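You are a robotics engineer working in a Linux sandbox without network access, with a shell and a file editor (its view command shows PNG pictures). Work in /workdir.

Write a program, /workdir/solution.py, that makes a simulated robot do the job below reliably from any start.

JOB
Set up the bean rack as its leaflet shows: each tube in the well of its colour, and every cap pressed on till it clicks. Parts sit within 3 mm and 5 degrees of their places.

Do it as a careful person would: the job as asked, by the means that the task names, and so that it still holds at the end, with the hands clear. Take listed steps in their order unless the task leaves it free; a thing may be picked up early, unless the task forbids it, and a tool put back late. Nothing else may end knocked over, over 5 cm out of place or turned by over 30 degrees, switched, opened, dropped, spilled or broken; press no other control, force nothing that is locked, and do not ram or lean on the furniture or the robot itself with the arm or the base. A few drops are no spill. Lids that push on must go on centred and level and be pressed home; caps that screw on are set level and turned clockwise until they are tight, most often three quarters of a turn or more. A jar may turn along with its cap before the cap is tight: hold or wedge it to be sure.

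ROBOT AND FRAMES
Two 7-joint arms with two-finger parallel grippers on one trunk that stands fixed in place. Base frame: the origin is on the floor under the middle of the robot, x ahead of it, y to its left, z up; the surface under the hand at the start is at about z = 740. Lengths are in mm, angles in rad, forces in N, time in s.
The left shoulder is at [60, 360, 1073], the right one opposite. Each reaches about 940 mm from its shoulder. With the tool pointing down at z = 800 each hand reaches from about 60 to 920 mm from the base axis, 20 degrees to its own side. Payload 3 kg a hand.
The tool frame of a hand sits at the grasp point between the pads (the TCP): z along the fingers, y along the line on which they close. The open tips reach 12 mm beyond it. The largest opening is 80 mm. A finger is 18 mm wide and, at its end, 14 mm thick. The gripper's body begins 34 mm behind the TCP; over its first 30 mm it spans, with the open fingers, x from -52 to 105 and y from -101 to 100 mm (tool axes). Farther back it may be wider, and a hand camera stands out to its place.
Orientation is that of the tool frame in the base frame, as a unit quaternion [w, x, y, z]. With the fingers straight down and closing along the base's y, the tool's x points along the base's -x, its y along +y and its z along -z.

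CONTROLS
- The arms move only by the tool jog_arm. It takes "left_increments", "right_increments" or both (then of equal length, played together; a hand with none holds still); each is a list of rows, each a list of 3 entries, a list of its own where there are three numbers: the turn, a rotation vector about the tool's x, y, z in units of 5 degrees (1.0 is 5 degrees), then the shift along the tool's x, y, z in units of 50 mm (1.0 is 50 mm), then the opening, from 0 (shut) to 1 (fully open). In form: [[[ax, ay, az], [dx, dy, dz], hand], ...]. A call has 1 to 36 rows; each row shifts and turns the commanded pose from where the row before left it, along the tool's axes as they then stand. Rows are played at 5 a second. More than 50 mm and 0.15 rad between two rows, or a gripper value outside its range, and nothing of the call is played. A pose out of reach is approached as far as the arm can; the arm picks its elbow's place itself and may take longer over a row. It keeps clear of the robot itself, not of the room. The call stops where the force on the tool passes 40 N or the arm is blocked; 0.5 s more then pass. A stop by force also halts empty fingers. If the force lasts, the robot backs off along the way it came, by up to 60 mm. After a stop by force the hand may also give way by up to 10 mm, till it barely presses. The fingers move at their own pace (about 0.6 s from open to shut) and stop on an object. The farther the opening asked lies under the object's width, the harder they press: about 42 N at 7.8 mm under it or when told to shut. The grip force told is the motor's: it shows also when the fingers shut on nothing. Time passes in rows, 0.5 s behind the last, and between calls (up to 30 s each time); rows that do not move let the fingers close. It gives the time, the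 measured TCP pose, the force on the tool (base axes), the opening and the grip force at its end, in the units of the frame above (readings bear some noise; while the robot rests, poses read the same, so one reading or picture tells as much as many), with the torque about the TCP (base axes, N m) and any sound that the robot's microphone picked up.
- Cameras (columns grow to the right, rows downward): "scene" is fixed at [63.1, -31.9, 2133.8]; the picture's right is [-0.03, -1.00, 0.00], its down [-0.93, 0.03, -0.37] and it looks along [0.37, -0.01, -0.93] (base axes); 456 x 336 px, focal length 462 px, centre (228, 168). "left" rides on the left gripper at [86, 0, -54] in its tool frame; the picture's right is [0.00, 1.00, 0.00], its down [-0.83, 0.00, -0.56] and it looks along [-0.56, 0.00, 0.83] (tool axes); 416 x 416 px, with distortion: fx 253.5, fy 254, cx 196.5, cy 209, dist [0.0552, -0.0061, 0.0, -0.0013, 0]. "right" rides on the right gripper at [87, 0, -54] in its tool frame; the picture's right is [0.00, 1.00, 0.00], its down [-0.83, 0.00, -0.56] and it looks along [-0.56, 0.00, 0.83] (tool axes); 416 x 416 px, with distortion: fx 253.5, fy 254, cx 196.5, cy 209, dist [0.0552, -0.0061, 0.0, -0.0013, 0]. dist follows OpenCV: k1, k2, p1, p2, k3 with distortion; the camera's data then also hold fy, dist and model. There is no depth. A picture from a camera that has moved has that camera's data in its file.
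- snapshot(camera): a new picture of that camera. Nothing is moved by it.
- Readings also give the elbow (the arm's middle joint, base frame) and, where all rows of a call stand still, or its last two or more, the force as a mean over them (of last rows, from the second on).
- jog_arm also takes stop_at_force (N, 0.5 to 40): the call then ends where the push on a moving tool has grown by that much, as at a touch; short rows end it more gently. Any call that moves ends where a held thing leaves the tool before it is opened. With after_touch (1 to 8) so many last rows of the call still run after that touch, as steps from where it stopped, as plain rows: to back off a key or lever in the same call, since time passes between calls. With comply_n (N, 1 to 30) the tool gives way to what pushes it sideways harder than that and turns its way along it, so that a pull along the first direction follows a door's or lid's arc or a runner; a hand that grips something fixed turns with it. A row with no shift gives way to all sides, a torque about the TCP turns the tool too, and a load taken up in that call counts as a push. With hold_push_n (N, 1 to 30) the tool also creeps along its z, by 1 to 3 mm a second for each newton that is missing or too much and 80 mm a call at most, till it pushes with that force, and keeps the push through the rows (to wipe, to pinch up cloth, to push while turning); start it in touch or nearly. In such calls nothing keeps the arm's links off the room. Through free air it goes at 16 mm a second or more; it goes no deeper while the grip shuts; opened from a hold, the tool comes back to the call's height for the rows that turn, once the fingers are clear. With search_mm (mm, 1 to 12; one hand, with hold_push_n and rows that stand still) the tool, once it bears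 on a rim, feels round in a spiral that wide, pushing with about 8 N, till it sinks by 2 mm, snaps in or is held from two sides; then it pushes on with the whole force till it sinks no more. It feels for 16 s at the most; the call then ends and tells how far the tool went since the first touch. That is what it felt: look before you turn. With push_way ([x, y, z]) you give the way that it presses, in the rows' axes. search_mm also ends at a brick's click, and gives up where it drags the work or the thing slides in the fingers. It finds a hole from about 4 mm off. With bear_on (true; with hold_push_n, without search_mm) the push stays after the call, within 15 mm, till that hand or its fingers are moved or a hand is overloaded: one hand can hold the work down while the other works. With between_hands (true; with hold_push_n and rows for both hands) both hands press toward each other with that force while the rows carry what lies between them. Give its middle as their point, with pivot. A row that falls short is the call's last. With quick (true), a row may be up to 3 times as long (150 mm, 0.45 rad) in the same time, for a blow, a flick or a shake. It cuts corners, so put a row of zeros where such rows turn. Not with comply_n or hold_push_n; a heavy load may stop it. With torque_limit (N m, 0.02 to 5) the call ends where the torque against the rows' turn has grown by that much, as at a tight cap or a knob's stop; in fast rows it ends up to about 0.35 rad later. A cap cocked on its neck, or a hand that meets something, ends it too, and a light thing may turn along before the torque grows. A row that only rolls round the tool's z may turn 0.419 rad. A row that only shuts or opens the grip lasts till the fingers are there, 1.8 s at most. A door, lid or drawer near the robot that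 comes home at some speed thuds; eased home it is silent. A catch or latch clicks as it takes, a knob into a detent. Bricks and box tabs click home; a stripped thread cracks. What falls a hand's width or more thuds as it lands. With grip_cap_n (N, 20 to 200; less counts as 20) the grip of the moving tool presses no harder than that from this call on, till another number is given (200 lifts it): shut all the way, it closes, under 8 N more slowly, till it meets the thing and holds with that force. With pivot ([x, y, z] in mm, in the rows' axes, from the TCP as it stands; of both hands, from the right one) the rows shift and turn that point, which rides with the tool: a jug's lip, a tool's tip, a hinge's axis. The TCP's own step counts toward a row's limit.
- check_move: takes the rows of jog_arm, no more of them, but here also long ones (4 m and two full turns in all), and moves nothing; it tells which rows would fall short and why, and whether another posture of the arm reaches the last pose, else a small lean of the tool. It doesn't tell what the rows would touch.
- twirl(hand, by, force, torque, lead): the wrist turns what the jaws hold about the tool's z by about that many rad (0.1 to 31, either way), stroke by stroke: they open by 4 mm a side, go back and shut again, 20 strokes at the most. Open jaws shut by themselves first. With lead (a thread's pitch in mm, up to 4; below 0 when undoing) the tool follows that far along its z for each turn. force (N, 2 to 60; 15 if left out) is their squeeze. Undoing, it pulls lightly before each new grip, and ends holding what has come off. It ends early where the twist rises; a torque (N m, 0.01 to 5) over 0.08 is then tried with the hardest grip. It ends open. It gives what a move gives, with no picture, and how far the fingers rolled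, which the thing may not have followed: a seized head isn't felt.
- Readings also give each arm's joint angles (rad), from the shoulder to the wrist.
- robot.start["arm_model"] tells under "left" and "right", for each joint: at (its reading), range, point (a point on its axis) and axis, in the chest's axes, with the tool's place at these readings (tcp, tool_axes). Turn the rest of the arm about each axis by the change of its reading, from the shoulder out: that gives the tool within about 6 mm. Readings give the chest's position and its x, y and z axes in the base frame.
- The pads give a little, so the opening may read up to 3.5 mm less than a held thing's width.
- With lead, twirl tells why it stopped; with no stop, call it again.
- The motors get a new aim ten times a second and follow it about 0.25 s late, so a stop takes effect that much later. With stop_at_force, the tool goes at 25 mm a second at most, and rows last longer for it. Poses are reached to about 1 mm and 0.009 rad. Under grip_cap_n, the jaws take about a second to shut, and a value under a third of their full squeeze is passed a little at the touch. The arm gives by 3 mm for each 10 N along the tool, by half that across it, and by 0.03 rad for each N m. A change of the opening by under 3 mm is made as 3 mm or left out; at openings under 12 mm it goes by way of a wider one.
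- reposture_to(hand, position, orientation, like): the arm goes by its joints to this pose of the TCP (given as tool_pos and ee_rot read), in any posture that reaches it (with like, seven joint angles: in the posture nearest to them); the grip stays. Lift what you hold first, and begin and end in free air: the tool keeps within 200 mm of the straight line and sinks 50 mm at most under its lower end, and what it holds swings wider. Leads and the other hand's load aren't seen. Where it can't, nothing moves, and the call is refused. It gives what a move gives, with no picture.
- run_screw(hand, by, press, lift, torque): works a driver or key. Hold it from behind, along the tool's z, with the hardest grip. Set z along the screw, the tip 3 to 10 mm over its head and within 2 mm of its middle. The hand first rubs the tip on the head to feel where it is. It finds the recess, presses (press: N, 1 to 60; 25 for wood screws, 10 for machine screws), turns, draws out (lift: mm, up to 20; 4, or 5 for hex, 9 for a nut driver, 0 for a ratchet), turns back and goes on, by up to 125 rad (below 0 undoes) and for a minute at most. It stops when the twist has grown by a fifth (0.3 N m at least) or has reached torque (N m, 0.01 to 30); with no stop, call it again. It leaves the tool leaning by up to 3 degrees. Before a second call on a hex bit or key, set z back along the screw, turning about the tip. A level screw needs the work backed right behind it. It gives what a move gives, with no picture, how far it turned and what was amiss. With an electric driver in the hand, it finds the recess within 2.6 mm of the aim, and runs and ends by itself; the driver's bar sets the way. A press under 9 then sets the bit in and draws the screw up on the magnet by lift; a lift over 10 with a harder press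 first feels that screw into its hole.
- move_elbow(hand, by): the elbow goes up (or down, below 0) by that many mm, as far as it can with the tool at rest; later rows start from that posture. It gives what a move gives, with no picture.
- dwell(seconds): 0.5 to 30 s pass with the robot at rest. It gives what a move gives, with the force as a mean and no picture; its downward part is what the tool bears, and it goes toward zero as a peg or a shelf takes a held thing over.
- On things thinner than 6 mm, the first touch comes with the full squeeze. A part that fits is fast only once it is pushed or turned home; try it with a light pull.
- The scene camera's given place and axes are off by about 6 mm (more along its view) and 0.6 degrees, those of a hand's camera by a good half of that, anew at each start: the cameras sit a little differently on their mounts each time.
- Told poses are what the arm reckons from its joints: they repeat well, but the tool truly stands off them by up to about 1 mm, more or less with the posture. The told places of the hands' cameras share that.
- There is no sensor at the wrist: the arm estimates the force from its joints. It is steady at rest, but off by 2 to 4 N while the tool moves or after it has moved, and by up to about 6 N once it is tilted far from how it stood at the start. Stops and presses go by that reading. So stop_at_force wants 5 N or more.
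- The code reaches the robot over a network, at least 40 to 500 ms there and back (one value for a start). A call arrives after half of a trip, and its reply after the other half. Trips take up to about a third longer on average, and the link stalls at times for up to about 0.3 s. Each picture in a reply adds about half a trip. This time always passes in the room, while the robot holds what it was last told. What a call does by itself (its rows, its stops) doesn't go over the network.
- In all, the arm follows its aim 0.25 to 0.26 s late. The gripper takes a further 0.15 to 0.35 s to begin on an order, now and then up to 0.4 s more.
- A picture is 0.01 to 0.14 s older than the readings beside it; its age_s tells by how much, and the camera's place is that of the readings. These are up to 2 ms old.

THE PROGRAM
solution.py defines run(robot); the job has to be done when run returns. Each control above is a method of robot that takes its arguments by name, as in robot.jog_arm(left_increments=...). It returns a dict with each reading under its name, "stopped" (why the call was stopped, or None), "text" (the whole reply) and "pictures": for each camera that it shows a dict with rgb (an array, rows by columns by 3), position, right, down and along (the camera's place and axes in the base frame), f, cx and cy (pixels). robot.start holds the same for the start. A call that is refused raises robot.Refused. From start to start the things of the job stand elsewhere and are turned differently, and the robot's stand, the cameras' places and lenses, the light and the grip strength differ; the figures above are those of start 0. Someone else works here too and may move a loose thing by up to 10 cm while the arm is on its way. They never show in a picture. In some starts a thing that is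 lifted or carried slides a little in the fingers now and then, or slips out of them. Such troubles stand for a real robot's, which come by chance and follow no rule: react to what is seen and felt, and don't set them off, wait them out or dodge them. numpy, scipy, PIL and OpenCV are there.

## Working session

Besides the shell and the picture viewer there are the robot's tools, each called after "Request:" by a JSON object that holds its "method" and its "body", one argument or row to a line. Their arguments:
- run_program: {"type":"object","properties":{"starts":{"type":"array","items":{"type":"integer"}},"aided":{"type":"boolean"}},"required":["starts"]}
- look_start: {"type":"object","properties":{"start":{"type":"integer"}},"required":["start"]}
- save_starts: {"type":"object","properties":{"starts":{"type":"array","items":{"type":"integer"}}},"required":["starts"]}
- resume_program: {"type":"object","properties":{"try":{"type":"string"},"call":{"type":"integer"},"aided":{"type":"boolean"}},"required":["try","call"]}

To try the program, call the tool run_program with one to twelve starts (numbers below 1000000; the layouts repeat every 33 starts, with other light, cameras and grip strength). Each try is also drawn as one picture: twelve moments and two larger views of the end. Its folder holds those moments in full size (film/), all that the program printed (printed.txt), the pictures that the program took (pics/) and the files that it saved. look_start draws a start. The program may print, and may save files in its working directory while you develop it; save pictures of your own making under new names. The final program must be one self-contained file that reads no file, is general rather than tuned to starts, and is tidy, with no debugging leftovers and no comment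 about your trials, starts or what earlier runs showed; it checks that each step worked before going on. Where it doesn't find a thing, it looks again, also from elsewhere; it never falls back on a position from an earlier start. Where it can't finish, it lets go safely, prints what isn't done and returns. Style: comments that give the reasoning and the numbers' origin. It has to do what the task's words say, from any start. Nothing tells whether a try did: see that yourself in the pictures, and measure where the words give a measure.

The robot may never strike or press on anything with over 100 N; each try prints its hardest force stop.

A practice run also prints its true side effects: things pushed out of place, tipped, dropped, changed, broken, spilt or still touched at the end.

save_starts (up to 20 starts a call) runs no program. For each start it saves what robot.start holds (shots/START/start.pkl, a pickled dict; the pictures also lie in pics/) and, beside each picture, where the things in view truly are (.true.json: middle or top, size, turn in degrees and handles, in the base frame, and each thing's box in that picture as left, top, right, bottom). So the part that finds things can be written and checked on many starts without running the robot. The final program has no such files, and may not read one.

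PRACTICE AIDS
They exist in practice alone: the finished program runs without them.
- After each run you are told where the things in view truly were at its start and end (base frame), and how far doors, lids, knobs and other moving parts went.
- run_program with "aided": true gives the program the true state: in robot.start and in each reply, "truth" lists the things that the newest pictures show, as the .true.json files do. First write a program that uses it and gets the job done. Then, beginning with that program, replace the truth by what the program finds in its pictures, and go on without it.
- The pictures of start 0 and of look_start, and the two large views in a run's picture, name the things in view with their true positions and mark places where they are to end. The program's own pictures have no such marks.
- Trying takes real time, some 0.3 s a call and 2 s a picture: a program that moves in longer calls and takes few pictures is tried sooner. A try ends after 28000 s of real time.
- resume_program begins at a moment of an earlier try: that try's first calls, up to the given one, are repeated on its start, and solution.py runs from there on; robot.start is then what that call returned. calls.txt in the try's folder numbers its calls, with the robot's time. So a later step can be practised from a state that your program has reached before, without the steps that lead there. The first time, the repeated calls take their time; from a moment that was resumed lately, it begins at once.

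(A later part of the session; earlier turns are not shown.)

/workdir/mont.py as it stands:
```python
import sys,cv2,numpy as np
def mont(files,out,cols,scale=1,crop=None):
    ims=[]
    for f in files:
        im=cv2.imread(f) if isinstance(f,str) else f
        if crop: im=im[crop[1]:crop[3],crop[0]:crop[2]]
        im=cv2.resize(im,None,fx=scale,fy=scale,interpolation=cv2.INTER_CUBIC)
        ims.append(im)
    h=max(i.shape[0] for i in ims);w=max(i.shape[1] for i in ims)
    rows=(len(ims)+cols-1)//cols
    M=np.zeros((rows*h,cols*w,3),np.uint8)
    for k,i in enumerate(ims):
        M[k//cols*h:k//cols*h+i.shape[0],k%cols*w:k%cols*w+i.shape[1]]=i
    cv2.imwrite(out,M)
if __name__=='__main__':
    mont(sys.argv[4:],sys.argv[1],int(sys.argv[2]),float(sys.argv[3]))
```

```bash
cd /workdir && cat src/d_find.py; cat t.py; cat devlib.py; cat dev_common.py; cat build.sh
```

```text
# ---------------------------------------------------------------- finding the things

CELL = 3.0
WORK_AREA = ((180, -560), (1060, 620))
GRID = np.stack(np.meshgrid(*[np.arange(low, high, CELL) for low, high in np.transpose(WORK_AREA)]), -1)
LEVEL = np.array([30, 30, 0.5, 0.2 * DEG, 0.2 * DEG, 0.3])  # slack of a thing that stands flat at a known height


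def level(height):
    """The cells of the table's plan, at this height."""
    return np.dstack([GRID, np.full(GRID.shape[:2], height)])


def on_plan(image, points):
    return sample(image, (points[..., :2] - WORK_AREA[0]) / CELL)


def fuse(views, height, measure):
    """A plan of measure(view, pixels), averaged over the views; steep views count the most, and one alone less."""
    points, total, weight = level(height), 0, 0.15
    for view in views:
        pixels = view.project(points)
        share = cv2.erode(sample(view.free, pixels), np.ones((9, 9))) * unit(view.camera[:3, 3] - points)[..., 2] ** 2
        total, weight = total + share * measure(view, pixels), weight + share
    return (total / weight).astype(np.float32)


def peaks(image, height, least, count):
    top = (image == maximum_filter(image, 9)) & (image > least)
    return level(height)[top][np.argsort(-image[top])[:count]]


def annulus_mean(image, inner, outer):
    n = int(outer / CELL)
    radius = CELL * np.hypot(*np.mgrid[-n:n + 1, -n:n + 1])
    kernel = ((radius >= inner) & (radius <= outer)).astype(np.float32)
    return cv2.filter2D(image, -1, kernel / kernel.sum())


def bare_wood(views):
    """A plan of where the table is bare: one view that sees wood there is enough."""
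    points = level(TABLE)
    return np.max([annulus_mean(np.multiply(*view.read(view.wood, points)), 0, 6) for view in views], 0)


def find_board(views):
    """The board, as the rectangle that has no wood just inside its edge and wood just outside."""
    wood = fuse(views, BOARD - 6, lambda view, pixels: sample(view.wood, pixels))
    offsets = CELL * np.dstack(np.mgrid[-115:116, -115:116][::-1])
    best = -1.0, None
    for yaw in np.arange(-178, 0, 4) * DEG:
        beyond = (np.abs(offsets @ turn(Z * yaw)[:2, :2]) - BOARD_HALF).max(2)
        kernel = (np.sign(beyond) * (np.abs(beyond) < 24)).astype(np.float32)
        match = cv2.filter2D(wood, -1, kernel / (kernel > 0).sum(), borderType=cv2.BORDER_CONSTANT)
        if match.max() > best[0]:
            best = match.max(), pose(level(BOARD).reshape(-1, 3)[match.argmax()], turn(Z * yaw))
    return fit(views, board_outline, best[1], LEVEL, (14, 10, 6, 4))[0] if best[0] > 0.25 else None


def find_leaflet(views, board):
    """The leaflet behind the board, as the sheet that has wood before its foot and beside its lower corners."""
    up = np.array([0, np.sin(LEAFLET_LEAN), np.cos(LEAFLET_LEAN)])
    edge = [(X * x, up, -Y) for x in np.linspace(-190, 190, 8)]
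    edge += [(X * side * LEAFLET_HALF_WIDTH + up * v, -X * side, X * side) for side in (-1, 1) for v in (20, 50, 80, 110)]
    probes = np.array([[point + 7 * inward for point, inward, _ in edge], [point + 7 * out for point, _, out in edge]])

    def best_of(start, xs, ys, yaws):
        poses = np.array([start @ pose((x, y, 0), turn(Z * yaw)) for x, y, yaw in itertools.product(xs, ys, yaws)])
        points = np.einsum("nij,skj->nski", poses[:, :3, :3], probes) + poses[:, None, None, :3, 3]
        total, weight = 0, 1
        for view in views:
            wood, seen = view.read(view.wood, points)
            total, weight = total + seen.all(1) * (wood[:, 1] - wood[:, 0]), weight + seen.all(1)
        scores = (total / weight).mean(1)
        return scores.max(), poses[scores.argmax()]

    behind = board @ pose((0, BOARD_HALF[1], TABLE - BOARD))
    _, T = best_of(behind, np.arange(-500, 501, 12), np.arange(5, 130, 10), np.array([-4, 0, 4]) * DEG)
    score, T = best_of(T, np.arange(-16, 17, 4), np.arange(-12, 13, 3), np.arange(-4, 5) * DEG)
    return T if score > 0.15 else None


def best_row(maps, height):
    """The best row of five marks a pitch apart, mark k being read in maps[k]: (score, pose of its middle)."""
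    ways = np.array([heading(a) for a in np.arange(0, 360, 2) * DEG])
    best = 0.0, None
    for k, image in enumerate(maps):
        for peak in peaks(image, height, 0.1, 10):
            scores = np.mean([np.sqrt(on_plan(m, peak + ways * PITCH * (j - k)).clip(0)) for j, m in enumerate(maps)], 0)
            way = ways[scores.argmax()]
            if scores.max() > best[0]:
                best = scores.max(), pose(peak + way * PITCH * (2 - k), axes(Z, way))
    return best


def best_fit(results, least):
    T, share, _ = max(results, key=lambda result: result[1], default=(None, 0, 0))
    return T if share > least else None


def find_base(views, outline=base_outline):
    """The base, by its row of coloured labels."""
    results = []
    for support in (BOARD, TABLE):
        height = support + BASE_HEIGHT - WELL_DEPTH
        maps = [annulus_mean(fuse(views, height, lambda v, pixels: sample(v.paint[c], pixels)), 0, 9) for c in COLOURS]
        score, row = best_row(maps, height)
        if score > 0.35:
            results.append(fit(views, outline, row @ pose((0, -LABEL_Y, WELL_DEPTH)), reaches=(12, 10, 8)))
    return best_fit(results, 0.25)


def find_bar(views, base):
    """The loose bar, by its row of holes: dark spots in wood, or on the table just their rims."""
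    def holes(view, pixels):
        light = sample(view.light, pixels)
        depth = annulus_mean(light, 18, 22) - annulus_mean(light, 0, 14)
        return np.clip(depth, 0, 0.6) * annulus_mean(sample(view.wood, pixels), 18, 22) ** 2

    results = []
    for height in (BAR_ON_RESTS, BOARD + BAR_THICK, TABLE + BAR_THICK, base[2, 3] + PIN_TOP + BAR_THICK / 2):
        local = apply(inverse(base), level(height))
        off_block = (np.abs(local[..., 0]) > 130) | (np.abs(local[..., 1]) > 25) | (local[..., 2] > SHOULDER)
        score, row = best_row([fuse(views, height, holes) * off_block] * 5, height)
        if score > 0.2:
            result = fit(views, bar_outline, row, reaches=(10, 8, 6))
            if np.linalg.norm(result[0][:3, 3] - base[:3, 3]) > 15:  # else it has settled on the base's wells
                results.append(result)
    return best_fit(results, 0.25)


def band_scores(views, colour, poses):
    """For each pose, how well the band would be of the colour and its surroundings not: 0 to 1."""
    middles, axis = np.array([T[:3, 3] for T in poses]), np.array([T[:3, 2] for T in poses])
    # (angle round the tube from the eye, radius, height)
    inside = [(a, TUBE_RADIUS, z) for a in (-0.8, 0, 0.8) for z in np.linspace(BAND[0] + 5, BAND[1] - 5, 5)]
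    outside = [(a, TUBE_RADIUS + 6, z) for a in (-1.5, 1.5) for z in np.linspace(BAND[0] + 5, BAND[1] - 5, 3)]
    outside += [(a, TUBE_RADIUS, z) for a in (-0.5, 0, 0.5) for z in (BAND[0] - 8, BAND[1] + 8)]
    angle, radius, height = np.array(inside + outside).T[..., None]
    total, weight = 0, 0.2
    for view in views:
        sight = unit(view.camera[:3, 3] - middles)
        across = np.cross(axis, sight)
        side, front = unit(across)[:, None], unit(np.cross(across, axis))[:, None]
        paint, seen = view.read(view.paint[colour], middles[:, None] + height * axis[:, None]
                                + radius * (np.cos(angle) * front + np.sin(angle) * side))
        share = seen.all(1) * (across ** 2).sum(1) * np.minimum(view.scale(middles), 1)
        score = paint[:, :len(inside)].mean(1) - 1.5 * paint[:, len(inside):].mean(1)
        total, weight = total + share * score.clip(0), weight + share
    return total / weight


def foil_end_lead(views, T):
    """Above 0 if T's z points to the foil: 15 mm beyond the band it is clear there, and dark with beans below."""
    middle, axis, total, weight = apply(T, Z * BAND_MIDDLE), T[:3, 2], 0, 0.02
    for view in views:
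        side = unit(np.cross(axis, view.camera[:3, 3] - middle))
        front, levels, squareness = np.cross(side, axis), [], 1
        for end in (1, -1):
            tip = middle + end * axis * (BAND[1] - BAND_MIDDLE + 15.5)
            slant = end * axis @ unit(view.camera[:3, 3] - tip)
            # Seen aslant, the beans reach farthest on the tube's near or far side.
            outermost = -front * np.clip(30 * slant, -11, 11)
            probes = [tip + outermost + axis * along + side * across for along in (-2, 2) for across in (-6, 0, 6)]
            levels.append(view.read(view.red, np.array(probes)))
            squareness *= 1 - slant ** 2
        if levels[0][1].all() and levels[1][1].all():
            share = (squareness * min(view.scale(middle), 1.5)) ** 2
            total, weight = total + share * (np.median(levels[0][0]) - np.median(levels[1][0])), weight + share
    return total / weight


def is_upright(T):
    return T[2, 2] > 0.7


def settle_tube(views, colour, T, reaches=(12, 8, 5, 3, 2)):
    """Fits a tube near T. A lying one gets its z towards the foil."""
    if is_upright(T):
        return fit(views, tube_outline(colour), pose(T[:3, 3]), (30, 30, 1.5, 0.5 * DEG, 0.5 * DEG, 0.01), reaches)
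    slack = (2, 30, 30, 0.5, 3 * DEG, 0.01)
    T, share, count = fit(views, tube_outline(colour), pose(T[:3, 3], axes(T[:3, 2], Z)), slack, reaches)
    if foil_end_lead(views, T) < 0:
        T = T @ pose(2 * BAND_MIDDLE * Z, turn(np.pi * X))
    return T, share, count


def find_tube(views, colour):
    """A loose tube, by its band: each patch of the colour suggests poses, and all views judge them."""
    guesses = []
    for view in views:
        mask = cv2.morphologyEx((view.paint[colour] * view.free > 0.5).astype(np.uint8), cv2.MORPH_CLOSE, np.ones((3, 3)))
        _, _, stats, centroids = cv2.connectedComponentsWithStats(mask)
        for area, pixel in zip(stats[1:, cv2.CC_STAT_AREA], centroids[1:]):
            spot = view.on_level(pixel, BOARD + 20)
            inside = (spot[:2] > WORK_AREA[0]).all() and (spot[:2] < WORK_AREA[1]).all()
            if inside and 250 < area / view.scale(spot) ** 2 < 4500:  # a band shows 30 x 53 mm, more when it stands
                for support in (TABLE, BOARD):
                    # What shows of a standing band lies 12 mm before the tube's axis on average.
                    front = view.on_level(pixel, support + TUBE_HALF + BAND_MIDDLE)
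                    guesses.append(pose(front + 12 * unit((front - view.camera[:3, 3]) * (1, 1, 0)) - Z * BAND_MIDDLE))
                    middle = view.on_level(pixel, support + TUBE_RADIUS + 6) - 6 * Z
                    guesses += [pose(middle - heading(a) * BAND_MIDDLE, axes(heading(a), Z))
                                for a in np.arange(0, 180, 15) * DEG]
    if not guesses:
        return None
    tried, results = [], []
    for k in np.argsort(-band_scores(views, colour, guesses)):
        if len(tried) < 5 and all(np.linalg.norm(guesses[k][:3, 3] - T[:3, 3]) > 12 for T in tried):
            tried.append(guesses[k])
            T, share, count = settle_tube(views, colour, guesses[k])
            results.append((T, band_scores(views, colour, [T])[0] * share, count))
    DBG.append(sorted([round(float(r[1]),2) for r in results])[::-1])
    return best_fit(results, 0.15)


def hollowness(views, T):
    """Above 0 if the end of the cap that T's z points to is the open one: its rim is lighter than what lies within."""
    total, weight = 0, 0.05
    for view in views:
        facing = T[:3, 2] @ unit(view.camera[:3, 3] - T[:3, 3])
        radii = (CAP_RADIUS - 1.3, CAP_RADIUS - 2.3, CAP_BORE - 3, CAP_BORE - 6)
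        light, seen = view.read(view.light, apply(T, [ring(r, np.sign(facing) * CAP_HALF)[0] for r in radii]))
        seen = seen.all(0)
        if seen.mean() > 0.6:
            contrast = np.median((light[:2].max(0) - light[2:].min(0))[seen])
            share = (facing * min(view.scale(T[:3, 3]), 2)) ** 2
            total, weight = total + share * np.sign(facing) * (contrast - 0.08), weight + share
    return total / weight


def settle_cap(views, T, reaches=(8, 5, 3, 2, 1.5)):
    """Fits a cap near T, with its z towards the closed end."""
    T, share, count = fit(views, cap_outline, T, (30, 30, 8, 0.3, 0.3, 0.01), reaches)
    return T @ pose(R=turn(np.pi * X)) if hollowness(views, T) > 0 else T, share, count


def find_caps(views, board, taken):
    """Loose caps, as (score, pose), the surest first. `taken` tells for points whether another thing is there."""
    def stands_out(view, pixels):
        # A cap is lighter than the board, and less brown than the table.
        red, blue = (annulus_mean(sample(m, pixels), 0, 15) - annulus_mean(sample(m, pixels), 24, 30)
                     for m in (view.red, view.blue))
        return np.clip(np.maximum(blue, 2 * (blue - red)), 0, 0.7)

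    height = TABLE + 17  # between the middles of caps on the table and on the board
    blobs, found = fuse(views, height, stands_out), []
    for spot in [spot for spot in peaks(blobs, height, 0.12, 60) if not taken(spot)][:16]:
        near = [v for v in views if v.scale(spot) > 0.45 and v.read(v.free, spot)[1]]
        local = apply(inverse(board), spot)
        beyond = np.abs(local[:2]) - BOARD_HALF
        guesses = [pose(spot + Z * (support + CAP_HALF - height)) for support, possible in
                   ((BOARD, beyond.max() < 8), (TABLE, beyond.max() > 8)) if possible]
        if abs(beyond.max()) < 30:  # it may lean on the board's edge
            outward = board[:3, beyond.argmax()] * np.sign(local[beyond.argmax()])
            guesses.append(pose(spot, axes(Z + 0.7 * outward, outward)))
        results = [settle_cap(near, T) for T in guesses if near]
        if best_fit(results, 0.6) is None:  # or lie on its side
            results += [settle_cap(near, pose(spot + Z * (guesses[0][2, 3] + CAP_HALF - height), axes(heading(a), Z)))
                        for a in np.arange(0, 180, 45) * DEG if near]
        T, share, count = max(results, key=lambda result: result[1], default=(None, 0, 0))
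        if count > 50 and T[2, 3] < BOARD + 35 and not taken(T[:3, 3]):
            found.append((share, T, float(on_plan(blobs, spot)), count))
    found.sort(key=lambda entry: -entry[0])
    return [entry for k, entry in enumerate(found)
            if all(np.linalg.norm(entry[1][:3, 3] - other[1][:3, 3]) > 25 for other in found[:k])]
DBG=[]
from devlib import *
from mont import mont
import os
from multiprocessing import Pool
def one(sd):
    s,d=sd;out=[]
    T=truth(s);t0=time.time();V,m=views_of(load(d)['log'])
    b=find_base(V);t1=time.time();a=find_bar(V,b);t2=time.time()
    b,a=calibrate(V,[(base_outline,b,FREE),(bar_outline,a,FREE)],m);t3=time.time()
    tb=get(T,'bean rack base')[0];ta=get(T,'oak')[0];tt=get(T,'rack parts')[0];tl=get(T,'bean rack leaf')
    bo=find_board(V);t4=time.time();le=find_leaflet(V,bo);t5=time.time()
    o=f"{s} base{apply(b,[0,-6,13.5])-tb['centre']} bar{apply(a,[0,0,-5])-ta['centre']} board{bo[:2,3]-tt['centre'][:2]} {yawof(bo[:,0])-tt['yaw']:.1f} leaflet"+('None' if le is None else f"{apply(le,[0,96,0])[:2]-tl[0]['centre'][:2]} {yawof(le[:,0])-tl[0]['yaw']:.1f}" if tl else str(le[:3,3]))+' %.1f %.1f %.1f %.1f %.1f'%(t1-t0,t2-t1,t3-t2,t4-t3,t5-t4)+'\n   '
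    tubes={}
    for c in COLOURS:
        P=tubes[c]=find_tube(V,c);t=get(T,c+' bean')[0]
        o+=f" {c[0]} "+('NONE' if P is None else str(P[:3,3]-t['centre'])+('' if is_upright(P) else f" dir{(yawof(P[:,2])-t['yaw']+180)%360-180:.0f} lead{foil_end_lead(V,P):.2f}"))+str(DBG[-1][:1])
    return o+' %.1f'%(time.time()-t5),(s,dict(m=m,base=b,bar=a,board=bo,leaflet=le,tubes=tubes)),(bare_wood(V)*255).astype(np.uint8)
if __name__=='__main__':
    cv2.setNumThreads(1);R=Pool(2).map(one,surveys())
    for r in R: print(r[0])
    pickle.dump(dict(r[1] for r in R),open('data/cal.pkl','wb'))
    mont([np.dstack([r[2][::-1,::-1].T]*3) for r in R],'v/a.png',4)
import sys,glob,pickle,json,re,time
src=''.join(open(f).read() for f in sorted(glob.glob('/workdir/src/*.py')))
open('/workdir/core.py','w').write(src)
from core import *
import core
np.set_printoptions(suppress=True,precision=1,linewidth=200)
from truth import truth as _truth
def truth(s):
    s%=33;T=_truth(s)
    if s<7: T+= [t for t in _truth(s+33) if not any(u['name']==t['name'] for u in T)]
    return T
def load(d):
    D=pickle.load(open(d+'/log.pkl','rb'));return D
def surveys(): return [(int(d.split('start')[1]),d) for d in sorted(glob.glob('runs/007_*'))]
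def views_of(log,mounts=None):
    m=mounts or {h:np.eye(4) for h in HANDS}
    return [View(l['picture'],l['hand'],l['tool'],l['gap'],m) for l in log],m
def draw(v,items,scale=2):
    im=cv2.resize(v.rgb[...,::-1].astype(np.uint8),None,fx=scale,fy=scale,interpolation=cv2.INTER_CUBIC)
    for outline,T in items:
        for p in outline(inverse(T)[:3]@v.camera[:,3]):
            if len(p[0]):
                q=v.project(apply(T,p[0]));ok=sample(v.free,q)>.99
                for u,o in zip(q,ok):
                    if np.isfinite(u).all(): cv2.circle(im,tuple(np.round(((u+.5)*scale-.5)*8).astype(int)),8,(0,255,0) if o else (0,0,255),-1,cv2.LINE_AA,3)
    return im
def get(T,n): return [t for t in T if t['name'].startswith(n)]
def yawof(v): return np.degrees(np.arctan2(v[1],v[0]))

import pickle,time,atexit
np.set_printoptions(suppress=True,precision=1,linewidth=200)
LOG=[]
def snap(robot,a,h,tag=''):
    p=robot.snapshot(camera=h)
    LOG.append(dict(hand=h,picture=p['pictures'][h],tool=a.pose(h),gap=a.gap(h),q=a.joints(h),tag=tag,truth=p.get('truth')))
    pickle.dump(dict(log=LOG,start=robot.start),open('log.pkl','wb'))
    return p.get('truth')
def say(a,h,r,tag):
    t=r['text'];snd=[l for l in t.split('\n') if 'ound' in l or 'click' in l or 'sank' in l or 'search' in l]
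    print(tag,'pos',a.pose(h)[:3,3],'F',a.force(h),'gap',a.gap(h),a.readings[h+'_finger_force'],'stop',r['stopped'],snd)
def tr(truth,name): return [t for t in truth if t['name'].startswith(name)]
def settle(a,h,goal,n=3,show=False):
    a.line(h,goal,step=20)
    for i in range(n):
        e=inverse(a.pose(h))@goal
        if show: print('  err',e[:3,3].round(2).tolist(),(rotvec(e[:3,:3])/DEG).round(2).tolist())
        if np.linalg.norm(e[:2,3])<0.25 and abs(rotvec(e[:3,:3])[2])<0.1*DEG: break
        a.play(h,[a.aim[h]@e])
def say(a,h,r,tag):
    extra={k:v for k,v in r.items() if not any(k.startswith(p) for p in ('left_','right_','chest','text','truth','pictures','clock','stopped','left j','right j'))}
    print(tag,'pos',a.pose(h)[:3,3],'F',a.force(h),'gap',a.gap(h),a.readings[h+'_finger_force'],'stop',(r['stopped'] or '')[:70],extra)
def brief(truth,name='',zmin=0): return [(t['name'],t['centre'],t.get('tilt')) for t in truth if name in t['name'] and t['centre'][2]>zmin and 'napkin' not in t['name'] and 'leaflet' not in t['name']]
#!/bin/bash
# usage: build.sh [dev files...]
cd /workdir; cat src/*.py "$@" > solution.py; python3 -c "import ast;ast.parse(open('solution.py').read())"
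```

```bash
cd /workdir && for f in dev_e*.py dev_survey.py truth.py mont.py; do echo "## $f"; cat $f; done; ls runs runs/015* | head -80
```

```text
## dev_e1.py
def run(robot):
    a=Arms(robot);h='left'
    a.line('right',tool_pose((450,-400,1050)))
    a.line(h,tool_pose((380,100,900)))
    for g in (0,50):
        a.grip(h,g)
        a.line(h,tool_pose((380,100,765)))
        r=a.line(h,tool_pose((380,100,740)),step=1,stop_at_force=6);say(a,h,r,'touch')
        print(r['text']);print({k:v for k,v in r.items() if k not in('text','truth')})
        r=robot.dwell(seconds=0.5);a.readings.update(r);say(a,h,r,'dwell')
        a.line(h,tool_pose((380,100,800)))
    a.grip(h,66)
    a.line(h,tool_pose((380,100,950)))
    a.line(h,tool_pose((705,17,950),89*DEG))
    a.line(h,tool_pose((705,17,850),89*DEG));snap(robot,a,h)
    a.line(h,tool_pose((705,17,790),89*DEG));snap(robot,a,h)
    r=a.line(h,tool_pose((705,17,770),89*DEG),step=1,stop_at_force=6);say(a,h,r,'touch plate')
    a.line(h,shifted(a.aim[h],Z*1.5))
    r=a.grip(h,0);say(a,h,r,'grip');snap(robot,a,h)
    r=robot.dwell(seconds=0.5);a.readings.update(r);say(a,h,r,'dwell')
    r=a.line(h,shifted(a.aim[h],Z*40),step=10);say(a,h,r,'lift');print(tr(snap(robot,a,h),'bean rack base'))
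    r=robot.dwell(seconds=0.5);a.readings.update(r);say(a,h,r,'dwell')
    r=a.line(h,tool_pose((380,0,830),90*DEG),step=25);say(a,h,r,'carry');print(tr(snap(robot,a,h),'bean rack base'))
    a.line(h,tool_pose((380,0,775),90*DEG),step=15)
    r=a.line(h,tool_pose((380,0,755),90*DEG),step=1,stop_at_force=8);say(a,h,r,'set')
    r=a.grip(h,66)
    a.line(h,tool_pose((380,0,900),90*DEG));print(tr(snap(robot,a,h),'bean rack base'))
    a.line(h,tool_pose((565,18,900),89*DEG));snap(robot,a,h)
    a.line(h,tool_pose((565,18,771),89*DEG),step=20)
    r=a.grip(h,0);say(a,h,r,'grip');snap(robot,a,h)
    r=a.line(h,shifted(a.aim[h],Z*50),step=10);say(a,h,r,'lift');print(tr(snap(robot,a,h),'oak'))
    r=a.line(h,tool_pose((380,0,820),90*DEG),step=25);say(a,h,r,'carry');print(tr(snap(robot,a,h),'oak'))
## dev_e2.py
def run(robot):
    a=Arms(robot);h='left';a.opening[h]=0
    base=pose((379.2,1.5,759),turn(-90.05*DEG*Z))
    held=pose((-3.48,2.27,-3.27),turn(np.array([0,0,179.67])*DEG)@DOWN)
    seat=base@BAR_SEAT@inverse(held)
    print(seat)
    for off in ((0,0),(1,0),(0,1),(2,0),(0,-2),(3,0)):
        g=shifted(seat,(off[0],off[1],18))
        settle(a,h,g,show=off==(0,0))
        r=a.line(h,shifted(a.aim[h],-Z*20),step=1.5,stop_at_force=8);say(a,h,r,'down %s'%(off,))
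        print('   rel',(a.pose(h)[:3,3]-seat[:3,3]))
        if off==(0,0): snap(robot,a,h)
        a.line(h,shifted(a.aim[h],Z*(seat[2,3]+20-a.aim[h][2,3])),step=5)
    settle(a,h,shifted(seat,(2,1.5,15)))
    r=a.play(h,[a.aim[h]]*3,hold_push_n=10,search_mm=4);say(a,h,r,'search');print(r['text'][-500:]);print('   rel',(a.pose(h)[:3,3]-seat[:3,3]))
    print(tr(snap(robot,a,h),'oak'))
    a.grip(h,66)
    a.line(h,shifted(a.aim[h],Z*100));print(snap(robot,a,h)[:2])
## dev_e3.py
def run(robot):
    a=Arms(robot);h='left';rng=np.random.default_rng(int(abs(a.pose(h)[0,3])*10))
    a.line('right',tool_pose((450,-400,1050)))
    def err(g):
        T=a.pose(h);return np.r_[T[:3,3]-g[:3,3],rotvec(T[:3,:3]@g[:3,:3].T)/DEG]
    R={}
    for k in range(4):
        g=tool_pose((rng.uniform(340,440),rng.uniform(-100,100),900),rng.choice([-80,-90,0,20])*DEG)
        for mode in ('still','step3','bob'):
            a.line(h,shifted(g,rng.normal(size=3)*30+Z*50));a.line(h,shifted(g,Z*20));a.line(h,shifted(g,Z*15),step=2)
            E=[err(g)];c=np.zeros(3);z=15
            for i in range(4):
                c[:2]-=E[-1][:2]
                if mode=='step3': z-=3
                p=[shifted(g,c+Z*z)]*2
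                if mode=='bob': p=[shifted(g,c+Z*(z+6)),shifted(g,c+Z*(z+3))]+p
                a.play(h,p);E.append(err(g))
            a.line(h,shifted(g,c+Z*(z-12)),step=1.5);E.append(err(g))
            R.setdefault(mode,[]).append(E)
    pickle.dump(R,open('R.pkl','wb'))
## dev_e4.py
def say(a,h,r,tag):
    extra={k:v for k,v in r.items() if not any(k.startswith(p) for p in ('left_','right_','chest','text','truth','pictures','clock','stopped','left j','right j'))}
    print(tag,'pos',a.pose(h)[:3,3],'F',a.force(h),'gap',a.gap(h),a.readings[h+'_finger_force'],'stop',(r['stopped'] or '')[:70],extra)
def run(robot):
    a=Arms(robot);h='left'
    a.grip(h,66);a.line(h,shifted(a.aim[h],Z*150));snap(robot,a,h)
    for name,p,well,offs in (('red',(550,281),99.3,((0,0),)),('yellow',(646,302),49.3,((0,2),(2,0),(0,1),(0,0)))):
        a.grip(h,50)
        a.line(h,tool_pose((*p,960),0));a.line(h,tool_pose((*p,900),0));snap(robot,a,h)
        a.line(h,tool_pose((p[0],p[1]+2,835),0),step=15)
        r=a.grip(h,0);say(a,h,r,'grip')
        r=a.line(h,shifted(a.aim[h],Z*125),step=25);say(a,h,r,'lift');print(tr(snap(robot,a,h),name))
        a.line(h,tool_pose((380.3,well,960),90*DEG))
        for off in offs:
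            g=tool_pose((380.3+off[0],well+off[1],890),90*DEG)
            a.line(h,g,step=15);print(tr(snap(robot,a,h),name),a.pose(h)[:3,3])
            r=a.line(h,shifted(g,-Z*64),step=3,stop_at_force=8);say(a,h,r,'insert %s'%(off,))
        print(tr(snap(robot,a,h),name))
        a.grip(h,50);a.line(h,shifted(a.aim[h],Z*120));print(tr(snap(robot,a,h),name))
    a.line(h,tool_pose((400,400,1000)))
    h='right';a.grip(h,56)
    p=(675,-169)
    a.line(h,tool_pose((*p,960),0));a.line(h,tool_pose((*p,850),0));snap(robot,a,h)
    a.line(h,tool_pose((*p,770),0),step=15)
    r=a.grip(h,0);say(a,h,r,'grip');snap(robot,a,h)
    r=a.line(h,shifted(a.aim[h],Z*160),step=25);say(a,h,r,'lift');print(tr(snap(robot,a,h),'tube cap'))
    a.line(h,tool_pose((380.3,99.3,930),-90*DEG));snap(robot,a,h)
    a.line(h,tool_pose((380.3,99.3,868),-90*DEG),step=10);print([t for t in snap(robot,a,h) if t['centre'][2]>790])
## dev_e5.py
def run(robot):
    a=Arms(robot);h='right';a.opening[h]=0
    g=tool_pose((380.3,99.3,868),-90*DEG)
    for off in ((2,0),(0,1.5),(1,0),(0,0)):
        a.line(h,shifted(g,(*off,6)));a.line(h,shifted(g,(*off,0)))
        r=a.line(h,shifted(g,(*off,-24)),step=1.5,stop_at_force=6);say(a,h,r,'down %s'%(off,));print(brief(snap(robot,a,h),'cap',800))
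    z=a.pose(h)[2,3]
    for k in range(1,12):
        r=a.play(h,[shifted(g,(0,0,z-868-1.5*k))]*3);say(a,h,r,'push %d'%k)
        if 'click' in r['text'] or r['stopped']: print(r['text'][-300:]);break
    print(brief(snap(robot,a,h),'cap',800))
    a.line(h,shifted(a.aim[h],Z*3));r=a.grip(h,56);say(a,h,r,'open')
    a.line(h,shifted(a.aim[h],Z*80));print(brief(snap(robot,a,h),'',790))
## dev_e6.py
def run(robot):
    a=Arms(robot);h='left';a.opening[h]=0
    base=pose((379.2,1.5,759),turn(-90.05*DEG*Z))
    held=pose((-3.48,2.27,-3.27),turn(np.array([0,0,179.67])*DEG)@DOWN)
    m={k:np.eye(4) for k in HANDS}
    for off in ((2,1.5,0),(0,0,.8),(-2,-1,-.5),(3,0,0),(0,3,0),(1.5,-1.5,.6),(-1,2,1)):
        snap(robot,a,h);l=LOG[-1];v=View(l['picture'],h,l['tool'],l['gap'],m)
        T,sh,n=fit([v],bar_outline,l['tool']@held);held=inverse(l['tool'])@T
        print('==',off,'held',held[:3,3],rotvec(held[:3,:3]@DOWN)/DEG,round(sh,2))
        seat=base@BAR_SEAT@inverse(held)
        g=pose(seat[:3,3]+(off[0],off[1],20),turn(Z*off[2]*DEG)@seat[:3,:3])
        a.line(h,g,step=10)
        rel=lambda:a.pose(h)[:3,3]-seat[:3,3]
        r=a.line(h,shifted(g,-Z*22),step=2,stop_at_force=7);print(' down',rel(),a.readings[h+'_wrist_torque'])
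        if rel()[2]>11:
            r=a.play(h,[a.aim[h]]*3,hold_push_n=8,search_mm=4);print(' search',rel(),r['stopped'][30:80],a.force(h))
        if rel()[2]>3:
            P=a.aim[h];r=a.play(h,[P@pose(Y*y) for y in (0,.5,1,.5,0,-.5,-1,-.5,0,.5,1,1.5,2,1.5,1,.5,0,-.5,-1,-1.5,-2,-1.5,-1,-.5,0,0)],hold_push_n=8);print(' sweep',rel(),r['stopped'],a.force(h))
        print(' ',brief(snap(robot,a,h),'oak'),brief(LOG[-1]['truth'],'base'))
        a.line(h,shifted(a.aim[h],Z*(seat[2,3]+26-a.aim[h][2,3])),step=5)
## dev_e7.py
def run(robot):
    a=Arms(robot);h='right';a.opening[h]=0
    g=tool_pose((380.6,99.3,868),-90*DEG)
    for off in ((2,0),(0,2),(-2,-2),(3,-1),(-3.5,0),(0,-4)):
        a.line(h,shifted(g,(*off,6)));a.line(h,shifted(g,(*off,0)))
        r=a.line(h,shifted(g,(*off,-24)),step=2,stop_at_force=6);print('down',off,a.pose(h)[:3,3]-g[:3,3]);t=r['clock']
        r=a.play(h,[a.aim[h]]*3,hold_push_n=8,search_mm=5);print('  search',a.pose(h)[:3,3]-g[:3,3],r['stopped'][30:80],a.force(h),r.get('heard'),round(r['clock']-t,1))
        print('  ',brief(snap(robot,a,h),'',795))
        if r.get('heard'): break
        a.line(h,shifted(a.aim[h],Z*20),step=5)
## dev_survey.py
import pickle,time
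SURVEY=[(520,240,1010,0,0),(700,250,1010,0,10),(700,230,990,-90,0),(560,100,1000,-160,0),(500,110,980,-70,25),(560,20,990,0,0),(660,140,1000,55,0)]
def run(robot):
    a=Arms(robot);log=[]
    for h in HANDS:
        s=SIDE[h]
        o=OTHER[h]
        a.line(o,tool_pose((450,-s*400,1050)))
        for x,y,z,yaw,tilt in SURVEY:
            T=tool_pose((x,s*y,z),s*yaw*DEG,tilt*DEG);path=segment(a.aim[h],T,45)
            tr=a.chain[h].follow(a.joints(h),path)
            r=a.play(h,path)
            e=inverse(T)@a.pose(h)
            p=robot.snapshot(camera=h)
            log.append(dict(hand=h,picture=p['pictures'][h],tool=a.pose(h),gap=a.gap(h),q=a.joints(h)))
    pickle.dump(dict(log=log,start=robot.start),open('log.pkl','wb'))
## truth.py
import json,glob,pickle
def truth(s):
    T=[]
    for c in('scene','left','right'):
        for t in json.load(open(f'shots/{s}/pics/000_{c}.true.json'))['things']:
            if not any(u['name']==t['name'] and u['centre']==t['centre'] for u in T): T.append(t)
    return T
if __name__=='__main__':
  import sys
  for s in range(int(sys.argv[1]),int(sys.argv[2])):
    T=truth(s); d=pickle.load(open(f'shots/{s}/start.pkl','rb'))
    o=[]
    for t in T:
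        n=t['name'].replace(' bean tube','').replace('bean rack ','').replace('oak guide ','').replace('tube ','').replace('rack parts ','')
        c=t['centre']
        o.append(f"{n}({c[0]:.0f},{c[1]:.0f},{c[2]:.0f}"+(f" y{t['yaw']:.0f}" if 'yaw' in t and (t.get('tilt') not in(0,180) or n in('base','bar','board','leaflet')) else '')+(f" T{t['tilt']}" if t.get('tilt') else '')+')')
    print(s,' '.join(o))
## mont.py
import sys,cv2,numpy as np
def mont(files,out,cols,scale=1,crop=None):
    ims=[]
    for f in files:
        im=cv2.imread(f) if isinstance(f,str) else f
        if crop: im=im[crop[1]:crop[3],crop[0]:crop[2]]
        im=cv2.resize(im,None,fx=scale,fy=scale,interpolation=cv2.INTER_CUBIC)
        ims.append(im)
    h=max(i.shape[0] for i in ims);w=max(i.shape[1] for i in ims)
    rows=(len(ims)+cols-1)//cols
    M=np.zeros((rows*h,cols*w,3),np.uint8)
    for k,i in enumerate(ims):
        M[k//cols*h:k//cols*h+i.shape[0],k%cols*w:k%cols*w+i.shape[1]]=i
    cv2.imwrite(out,M)
if __name__=='__main__':
    mont(sys.argv[4:],sys.argv[1],int(sys.argv[2]),float(sys.argv[3]))
runs:
002_start1
004_start0
005_start7
006_start5
007_start34
007_start35
007_start36
007_start38
007_start41
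007_start42
007_start45
007_start46
007_start48
007_start49
007_start53
007_start59
008_start0
009_start0
010_start0
010_start1
010_start2
011_start1
011_start2
012_start0
013_start0
014_start0
015_start0

runs/015_start0:
calls.txt
film
film.png
log.pkl
pics
printed.txt
solution.py
```

```bash
cd /workdir && python3 truth.py 0 33
```

```text
0 base(699,17,788 y-91) bar(565,18,770 y-91) red(550,281,804) yellow(646,302,803) green(442,197,755 y-77 T90) blue(720,301,803) purple(827,181,755 y-90 T90) cap(818,76,749 T180) cap(682,-238,765) cap(492,-90,757 y-121 T31) cap(675,-169,765) cap(511,-277,757 y74 T34) board(640,18,752 y-91) red napkin(603,-479,748) leaflet(916,-322,873 y-90)
1 base(699,9,788 y115) bar(565,0,770 y-90) red(479,132,788) yellow(750,194,803) green(522,219,804) blue(755,279,803) purple(441,-36,755 y-56 T90) cap(698,-184,765) cap(685,-255,765) cap(497,-197,758 y-82 T37) cap(603,-277,765) cap(543,-263,765) board(640,0,752 y-90) red napkin(603,-479,748)
2 base(752,4,787 y177 T1) bar(565,0,770 y-90) red(465,199,788) yellow(827,82,755 y-98 T90) green(489,257,788) blue(751,250,803) purple(698,122,803) cap(664,-279,765) cap(532,-266,765) cap(497,-23,758 y82 T35) cap(586,-186,765) cap(660,-81,765) board(640,0,752 y-90) leaflet(892,-293,873 y-89) red napkin(603,-479,748)
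3 base(778,148,788 y-81) bar(615,100,770 y-90) red(661,294,804) yellow(672,102,804) green(523,237,788) blue(800,358,803) purple(699,453,755 y180 T90) cap(743,-146,765) cap(582,-155,765) cap(496,17,749 T180) cap(660,-115,765) cap(593,-82,765) board(690,100,752 y-90)
4 base(749,-7,788 y-90) bar(615,-8,770 y-90) red(637,314,788) yellow(806,189,803) green(575,252,804) blue(796,247,803) purple(689,182,803) cap(548,-144,758 y-117 T37) cap(585,-237,765) cap(869,45,749 T180) cap(657,-286,765) cap(681,-203,765) board(690,-8,752 y-90) red napkin(653,-479,748) leaflet(944,-299,873 y-92)
5 base(784,27,785 y0 T5) bar(567,-53,770 y-88) red(445,97,755 y94 T90) yellow(681,142,803) green(548,229,804) blue(636,208,803) purple(640,-121,804) cap(688,-391,749 T180) cap(723,-178,765) cap(711,-60,765) cap(552,-310,765) cap(456,-253,749 T180) board(642,-50,752 y-88) red napkin(603,-529,748)
6 base(699,-50,788 y-90) bar(565,-50,770 y-90) red(464,33,788) yellow(836,162,755 y89 T90) green(540,199,804) blue(713,209,803) purple(645,183,803) cap(568,-296,765) cap(497,-171,758 y172 T36) cap(499,-27,758 y-99 T40) cap(627,-177,765) cap(732,-320,765) board(640,-50,752 y-90) leaflet(899,-245,873 y-86) red napkin(603,-529,748)
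7 base(699,50,788 y-90) bar(565,50,770 y-90) red(559,237,804) yellow(745,282,803) green(482,243,788) blue(726,232,803) purple(672,265,803) cap(528,-171,765) cap(637,-206,765) cap(732,-288,749 T180) cap(513,-244,757 y44 T35) cap(497,23,758 y18 T35) red napkin(603,-429,748) board(640,50,752 y-90) leaflet(888,-206,873 y-89)
8 base(775,-12,786 y9 T6) bar(565,-64,770 y-89) red(564,158,804) yellow(673,117,803) green(547,266,788) blue(722,80,803) purple(752,195,803) cap(553,-354,765) cap(691,-316,765) cap(735,-176,765) cap(618,-352,765) cap(659,-209,765) board(640,-63,752 y-89) leaflet(913,-333,873 y-91)
9 base(699,50,788 y-90) bar(565,50,770 y-90) red(592,402,755 y180 T90) yellow(835,282,755 y-89 T90) green(520,269,804) blue(700,286,803) purple(628,204,804) cap(529,-254,757 y132 T33) cap(729,-221,765) cap(663,-188,765) cap(632,-252,758 y140 T37) cap(547,-147,765) leaflet(904,-239,873 y-92) red napkin(603,-429,748) board(640,50,752 y-90)
10 base(830,94,788 y100) bar(665,100,770 y-90) red(717,307,804) yellow(836,346,803) green(630,347,804) blue(739,463,755 y177 T90) purple(720,53,804) cap(793,-149,765) cap(714,-86,765) cap(729,-160,765) cap(657,-204,758 y48 T35) cap(625,-123,765) board(740,100,752 y-90) red napkin(703,-379,748)
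11 base(708,0,788 y-94) bar(572,-16,770 y-91) red(557,224,804) yellow(772,189,803) green(464,118,788) blue(655,232,803) purple(625,-81,804) cap(730,-207,765) cap(458,-205,749 T180) cap(638,-254,765) cap(717,-271,765) cap(544,-291,765) red napkin(603,-529,748) board(647,-16,752 y-91) leaflet(909,-287,873 y-90)
12 base(799,50,788 y-90) bar(665,50,770 y-90) red(562,165,788) yellow(668,409,755 y177 T90) green(630,364,788) blue(854,270,803) purple(861,403,755 y-5 T90) cap(800,-161,765) cap(598,-8,758 y159 T37) cap(725,-116,765) cap(763,-287,749 T180) cap(656,-256,757 y-64 T30) board(740,50,752 y-90)
13 base(772,20,787 y-6 T1) bar(571,-47,770 y-90) red(567,210,804) yellow(688,-79,803) green(473,63,788) blue(831,277,755 y125 T90) purple(678,239,803) cap(525,-318,765) cap(736,-333,765) cap(503,-155,758 y-119 T38) cap(711,-273,765) cap(581,-256,765) board(646,-48,752 y-90) leaflet(917,-353,873 y-90) red napkin(603,-529,748)
14 base(749,2,788 y-89) bar(615,0,770 y-89) red(673,213,804) yellow(888,199,755 y-92 T90) green(485,176,755 y-92 T90) blue(871,277,755 y-91 T90) purple(770,210,803) cap(715,-273,765) cap(548,-99,758 y-138 T36) cap(758,-179,765) cap(569,-275,765 y115 T2) cap(568,-183,765) board(690,1,752 y-89) leaflet(943,-268,873 y-90) red napkin(653,-479,748)
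15 base(758,173,788 y-89 T4) bar(565,100,770 y-90) red(443,169,755 y91 T90) yellow(726,450,755 y5 T90) green(621,253,804) blue(626,125,804) purple(434,105,755 y-91 T90) cap(506,-189,757 y89 T33) cap(678,-125,765) cap(465,-33,749 T180) cap(561,-170,765) cap(616,-83,765) board(640,100,752 y-90) red napkin(603,-379,748)
16 base(735,1,788 y93) bar(565,-50,770 y-90) red(541,268,788) yellow(441,-31,755 y-92 T90) green(477,62,788) blue(629,48,804) purple(831,216,755 y-84 T90) cap(497,-102,758 y-68 T36) cap(517,-345,758 y58 T37) cap(623,-240,765) cap(711,-309,765) cap(527,-241,765) board(640,-50,752 y-90) red napkin(603,-529,748) leaflet(909,-275,873 y-92)
17 base(791,-37,788 y98) bar(615,-50,770 y-90) red(512,91,788) yellow(498,-73,755 y89 T90) green(666,255,788) blue(784,305,755 y-1 T90) purple(723,214,803) cap(775,-240,765) cap(548,-146,758 y81 T37) cap(618,-238,765) cap(701,-229,765) cap(583,-308,765) red napkin(653,-529,748) board(690,-50,752 y-90)
18 base(733,40,788 y-88) bar(565,50,770 y-90) red(494,320,788) yellow(736,322,803) green(461,260,788) blue(644,161,803) purple(716,266,803) cap(497,-217,758 y19 T35) cap(637,-226,765) cap(620,-104,765) cap(498,-51,758 y-93 T38) cap(652,103,765) board(640,50,752 y-90) red napkin(603,-429,748)
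19 base(699,100,788 y-90) bar(565,100,770 y-90) red(524,310,804) yellow(762,371,803) green(589,410,788) blue(655,276,803) purple(840,261,755 y87 T90) cap(498,-77,758 y92 T37) cap(455,-154,749 T180) cap(713,-101,765) cap(736,-189,765) cap(637,-80,765) leaflet(895,-175,873 y-87) board(640,100,752 y-90) red napkin(603,-379,748)
20 base(718,50,788 y-86) bar(565,0,770 y-90) red(521,350,755 y1 T90) yellow(752,224,803) green(430,171,755 y-87 T90) blue(836,285,755 y-89 T90) purple(673,353,755 y178 T90) cap(690,-262,765) cap(629,-179,765) cap(578,-348,750 y-143 T178) cap(621,-43,765) cap(457,-269,749 T180) leaflet(895,-241,873 y-89) red napkin(603,-479,748) board(640,0,752 y-90)
21 base(722,39,788 y96) bar(564,21,770 y-89) red(441,186,755 y-92 T90) yellow(753,219,803) green(490,73,788) blue(655,282,803) purple(760,274,803) cap(608,-217,765) cap(732,-280,758 y-155 T35) cap(624,-111,765) cap(495,20,758 y-82 T35) cap(534,-202,765) leaflet(898,-330,873 y-92) board(639,22,752 y-89) red napkin(603,-479,748)
22 base(801,89,788 y-89) bar(667,87,770 y-89) red(547,312,755 y99 T90) yellow(827,358,803) green(722,203,804) blue(735,449,755 y-176 T90) purple(746,284,803) cap(713,-105,765) cap(755,-193,765) cap(835,-175,765) cap(631,-115,765) cap(720,117,765) red napkin(703,-379,748) board(742,88,752 y-89)
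23 base(688,14,788 y-91) bar(554,17,770 y-91) red(483,151,788) yellow(750,213,803) green(537,228,804) blue(755,298,803) purple(699,248,803) cap(709,-177,765) cap(672,-290,757 y-108 T35) cap(657,-185,765) cap(535,-287,757 y-130 T35) cap(571,-175,765) leaflet(891,-270,873 y-93) board(629,15,752 y-91) red napkin(603,-479,748)
24 base(699,50,788 y-90) bar(565,50,770 y-90) red(523,256,804) yellow(758,268,803) green(624,112,804) blue(643,320,803) purple(825,148,755 y-92 T90) cap(657,-138,765) cap(644,-220,765) cap(738,-197,765) cap(529,-137,765) cap(503,-235,757 y148 T34) red napkin(603,-429,748) leaflet(910,-245,873 y-89) board(640,50,752 y-90)
25 base(747,-16,788 y-89) bar(613,-18,770 y-89) red(534,236,788) yellow(874,73,755 y-90 T90) green(658,213,804) blue(833,19,788) purple(707,262,803) cap(776,-206,765) cap(781,-284,765) cap(662,-197,765) cap(545,-83,757 y-152 T34) cap(673,-128,765) board(688,-17,752 y-89)
26 base(699,50,788 y-90) bar(565,50,770 y-90) red(616,241,804) yellow(734,271,803) green(516,389,755 y-169 T90) blue(751,330,803) purple(688,410,755 y-13 T90) cap(703,-286,749 T180) cap(626,-302,749 T180) cap(783,117,758 y-3 T36) cap(542,-220,765) cap(663,-145,765) board(640,50,752 y-90)
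27 base(801,2,788 y-88) bar(667,-1,770 y-88) red(562,78,755 y91 T90) yellow(845,213,803) green(618,179,804) blue(798,347,755 y-178 T90) purple(790,188,803) cap(566,-61,749 T180) cap(836,-247,765) cap(709,-278,765) cap(594,-311,749 T180) cap(604,-205,758 y144 T36) red napkin(703,-479,748) board(742,1,752 y-88)
28 base(699,50,788 y-90) bar(565,50,770 y-90) red(596,398,755 y-6 T90) yellow(833,57,755 y91 T90) green(522,254,804) blue(732,399,755 y178 T90) purple(743,261,803) cap(725,-140,765) cap(497,-143,758 y-138 T36) cap(543,-253,758 y167 T35) cap(464,-41,749 T180) cap(604,-230,765) red napkin(603,-429,748) leaflet(889,-267,873 y-89) board(640,50,752 y-90)
29 base(699,50,788 y-90) bar(565,50,770 y-90) red(461,114,788) yellow(688,271,803) green(459,234,788) blue(623,78,804) purple(845,281,755 y-90 T90) cap(785,128,757 y80 T33) cap(526,-173,765) cap(498,-4,758 y44 T37) cap(507,-234,758 y72 T38) cap(497,-100,758 y21 T35) leaflet(899,-182,873 y-89) red napkin(603,-429,748) board(640,50,752 y-90)
30 base(812,46,787 y2 T1) bar(628,-24,770 y-90) red(511,63,755 y-90 T90) yellow(818,242,803) green(616,207,804) blue(777,170,803) purple(687,-51,804) cap(775,-205,765) cap(700,-289,765) cap(627,-246,765) cap(560,2,758 y39 T37) cap(690,-110,765) board(703,-24,752 y-90) red napkin(653,-479,748) leaflet(951,-295,873 y-89)
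31 base(708,-63,788 y-89) bar(574,-66,770 y-89) red(445,45,755 y-88 T90) yellow(716,141,803) green(455,199,755 y93 T90) blue(841,104,755 y94 T90) purple(830,14,755 y-91 T90) cap(581,-243,765) cap(642,-243,765) cap(507,-184,757 y146 T32) cap(510,-259,757 y-63 T34) cap(699,-327,765) board(649,-65,752 y-89)
32 base(701,-56,788 y-90) bar(567,-57,770 y-90) red(575,298,755 y1 T90) yellow(761,160,803) green(442,196,755 y90 T90) blue(754,232,803) purple(646,297,755 y-180 T90) cap(729,-246,765) cap(715,-304,765) cap(625,-213,765) cap(522,-302,765) cap(527,-242,765) board(642,-57,752 y-90) leaflet(893,-305,873 y-90)
```

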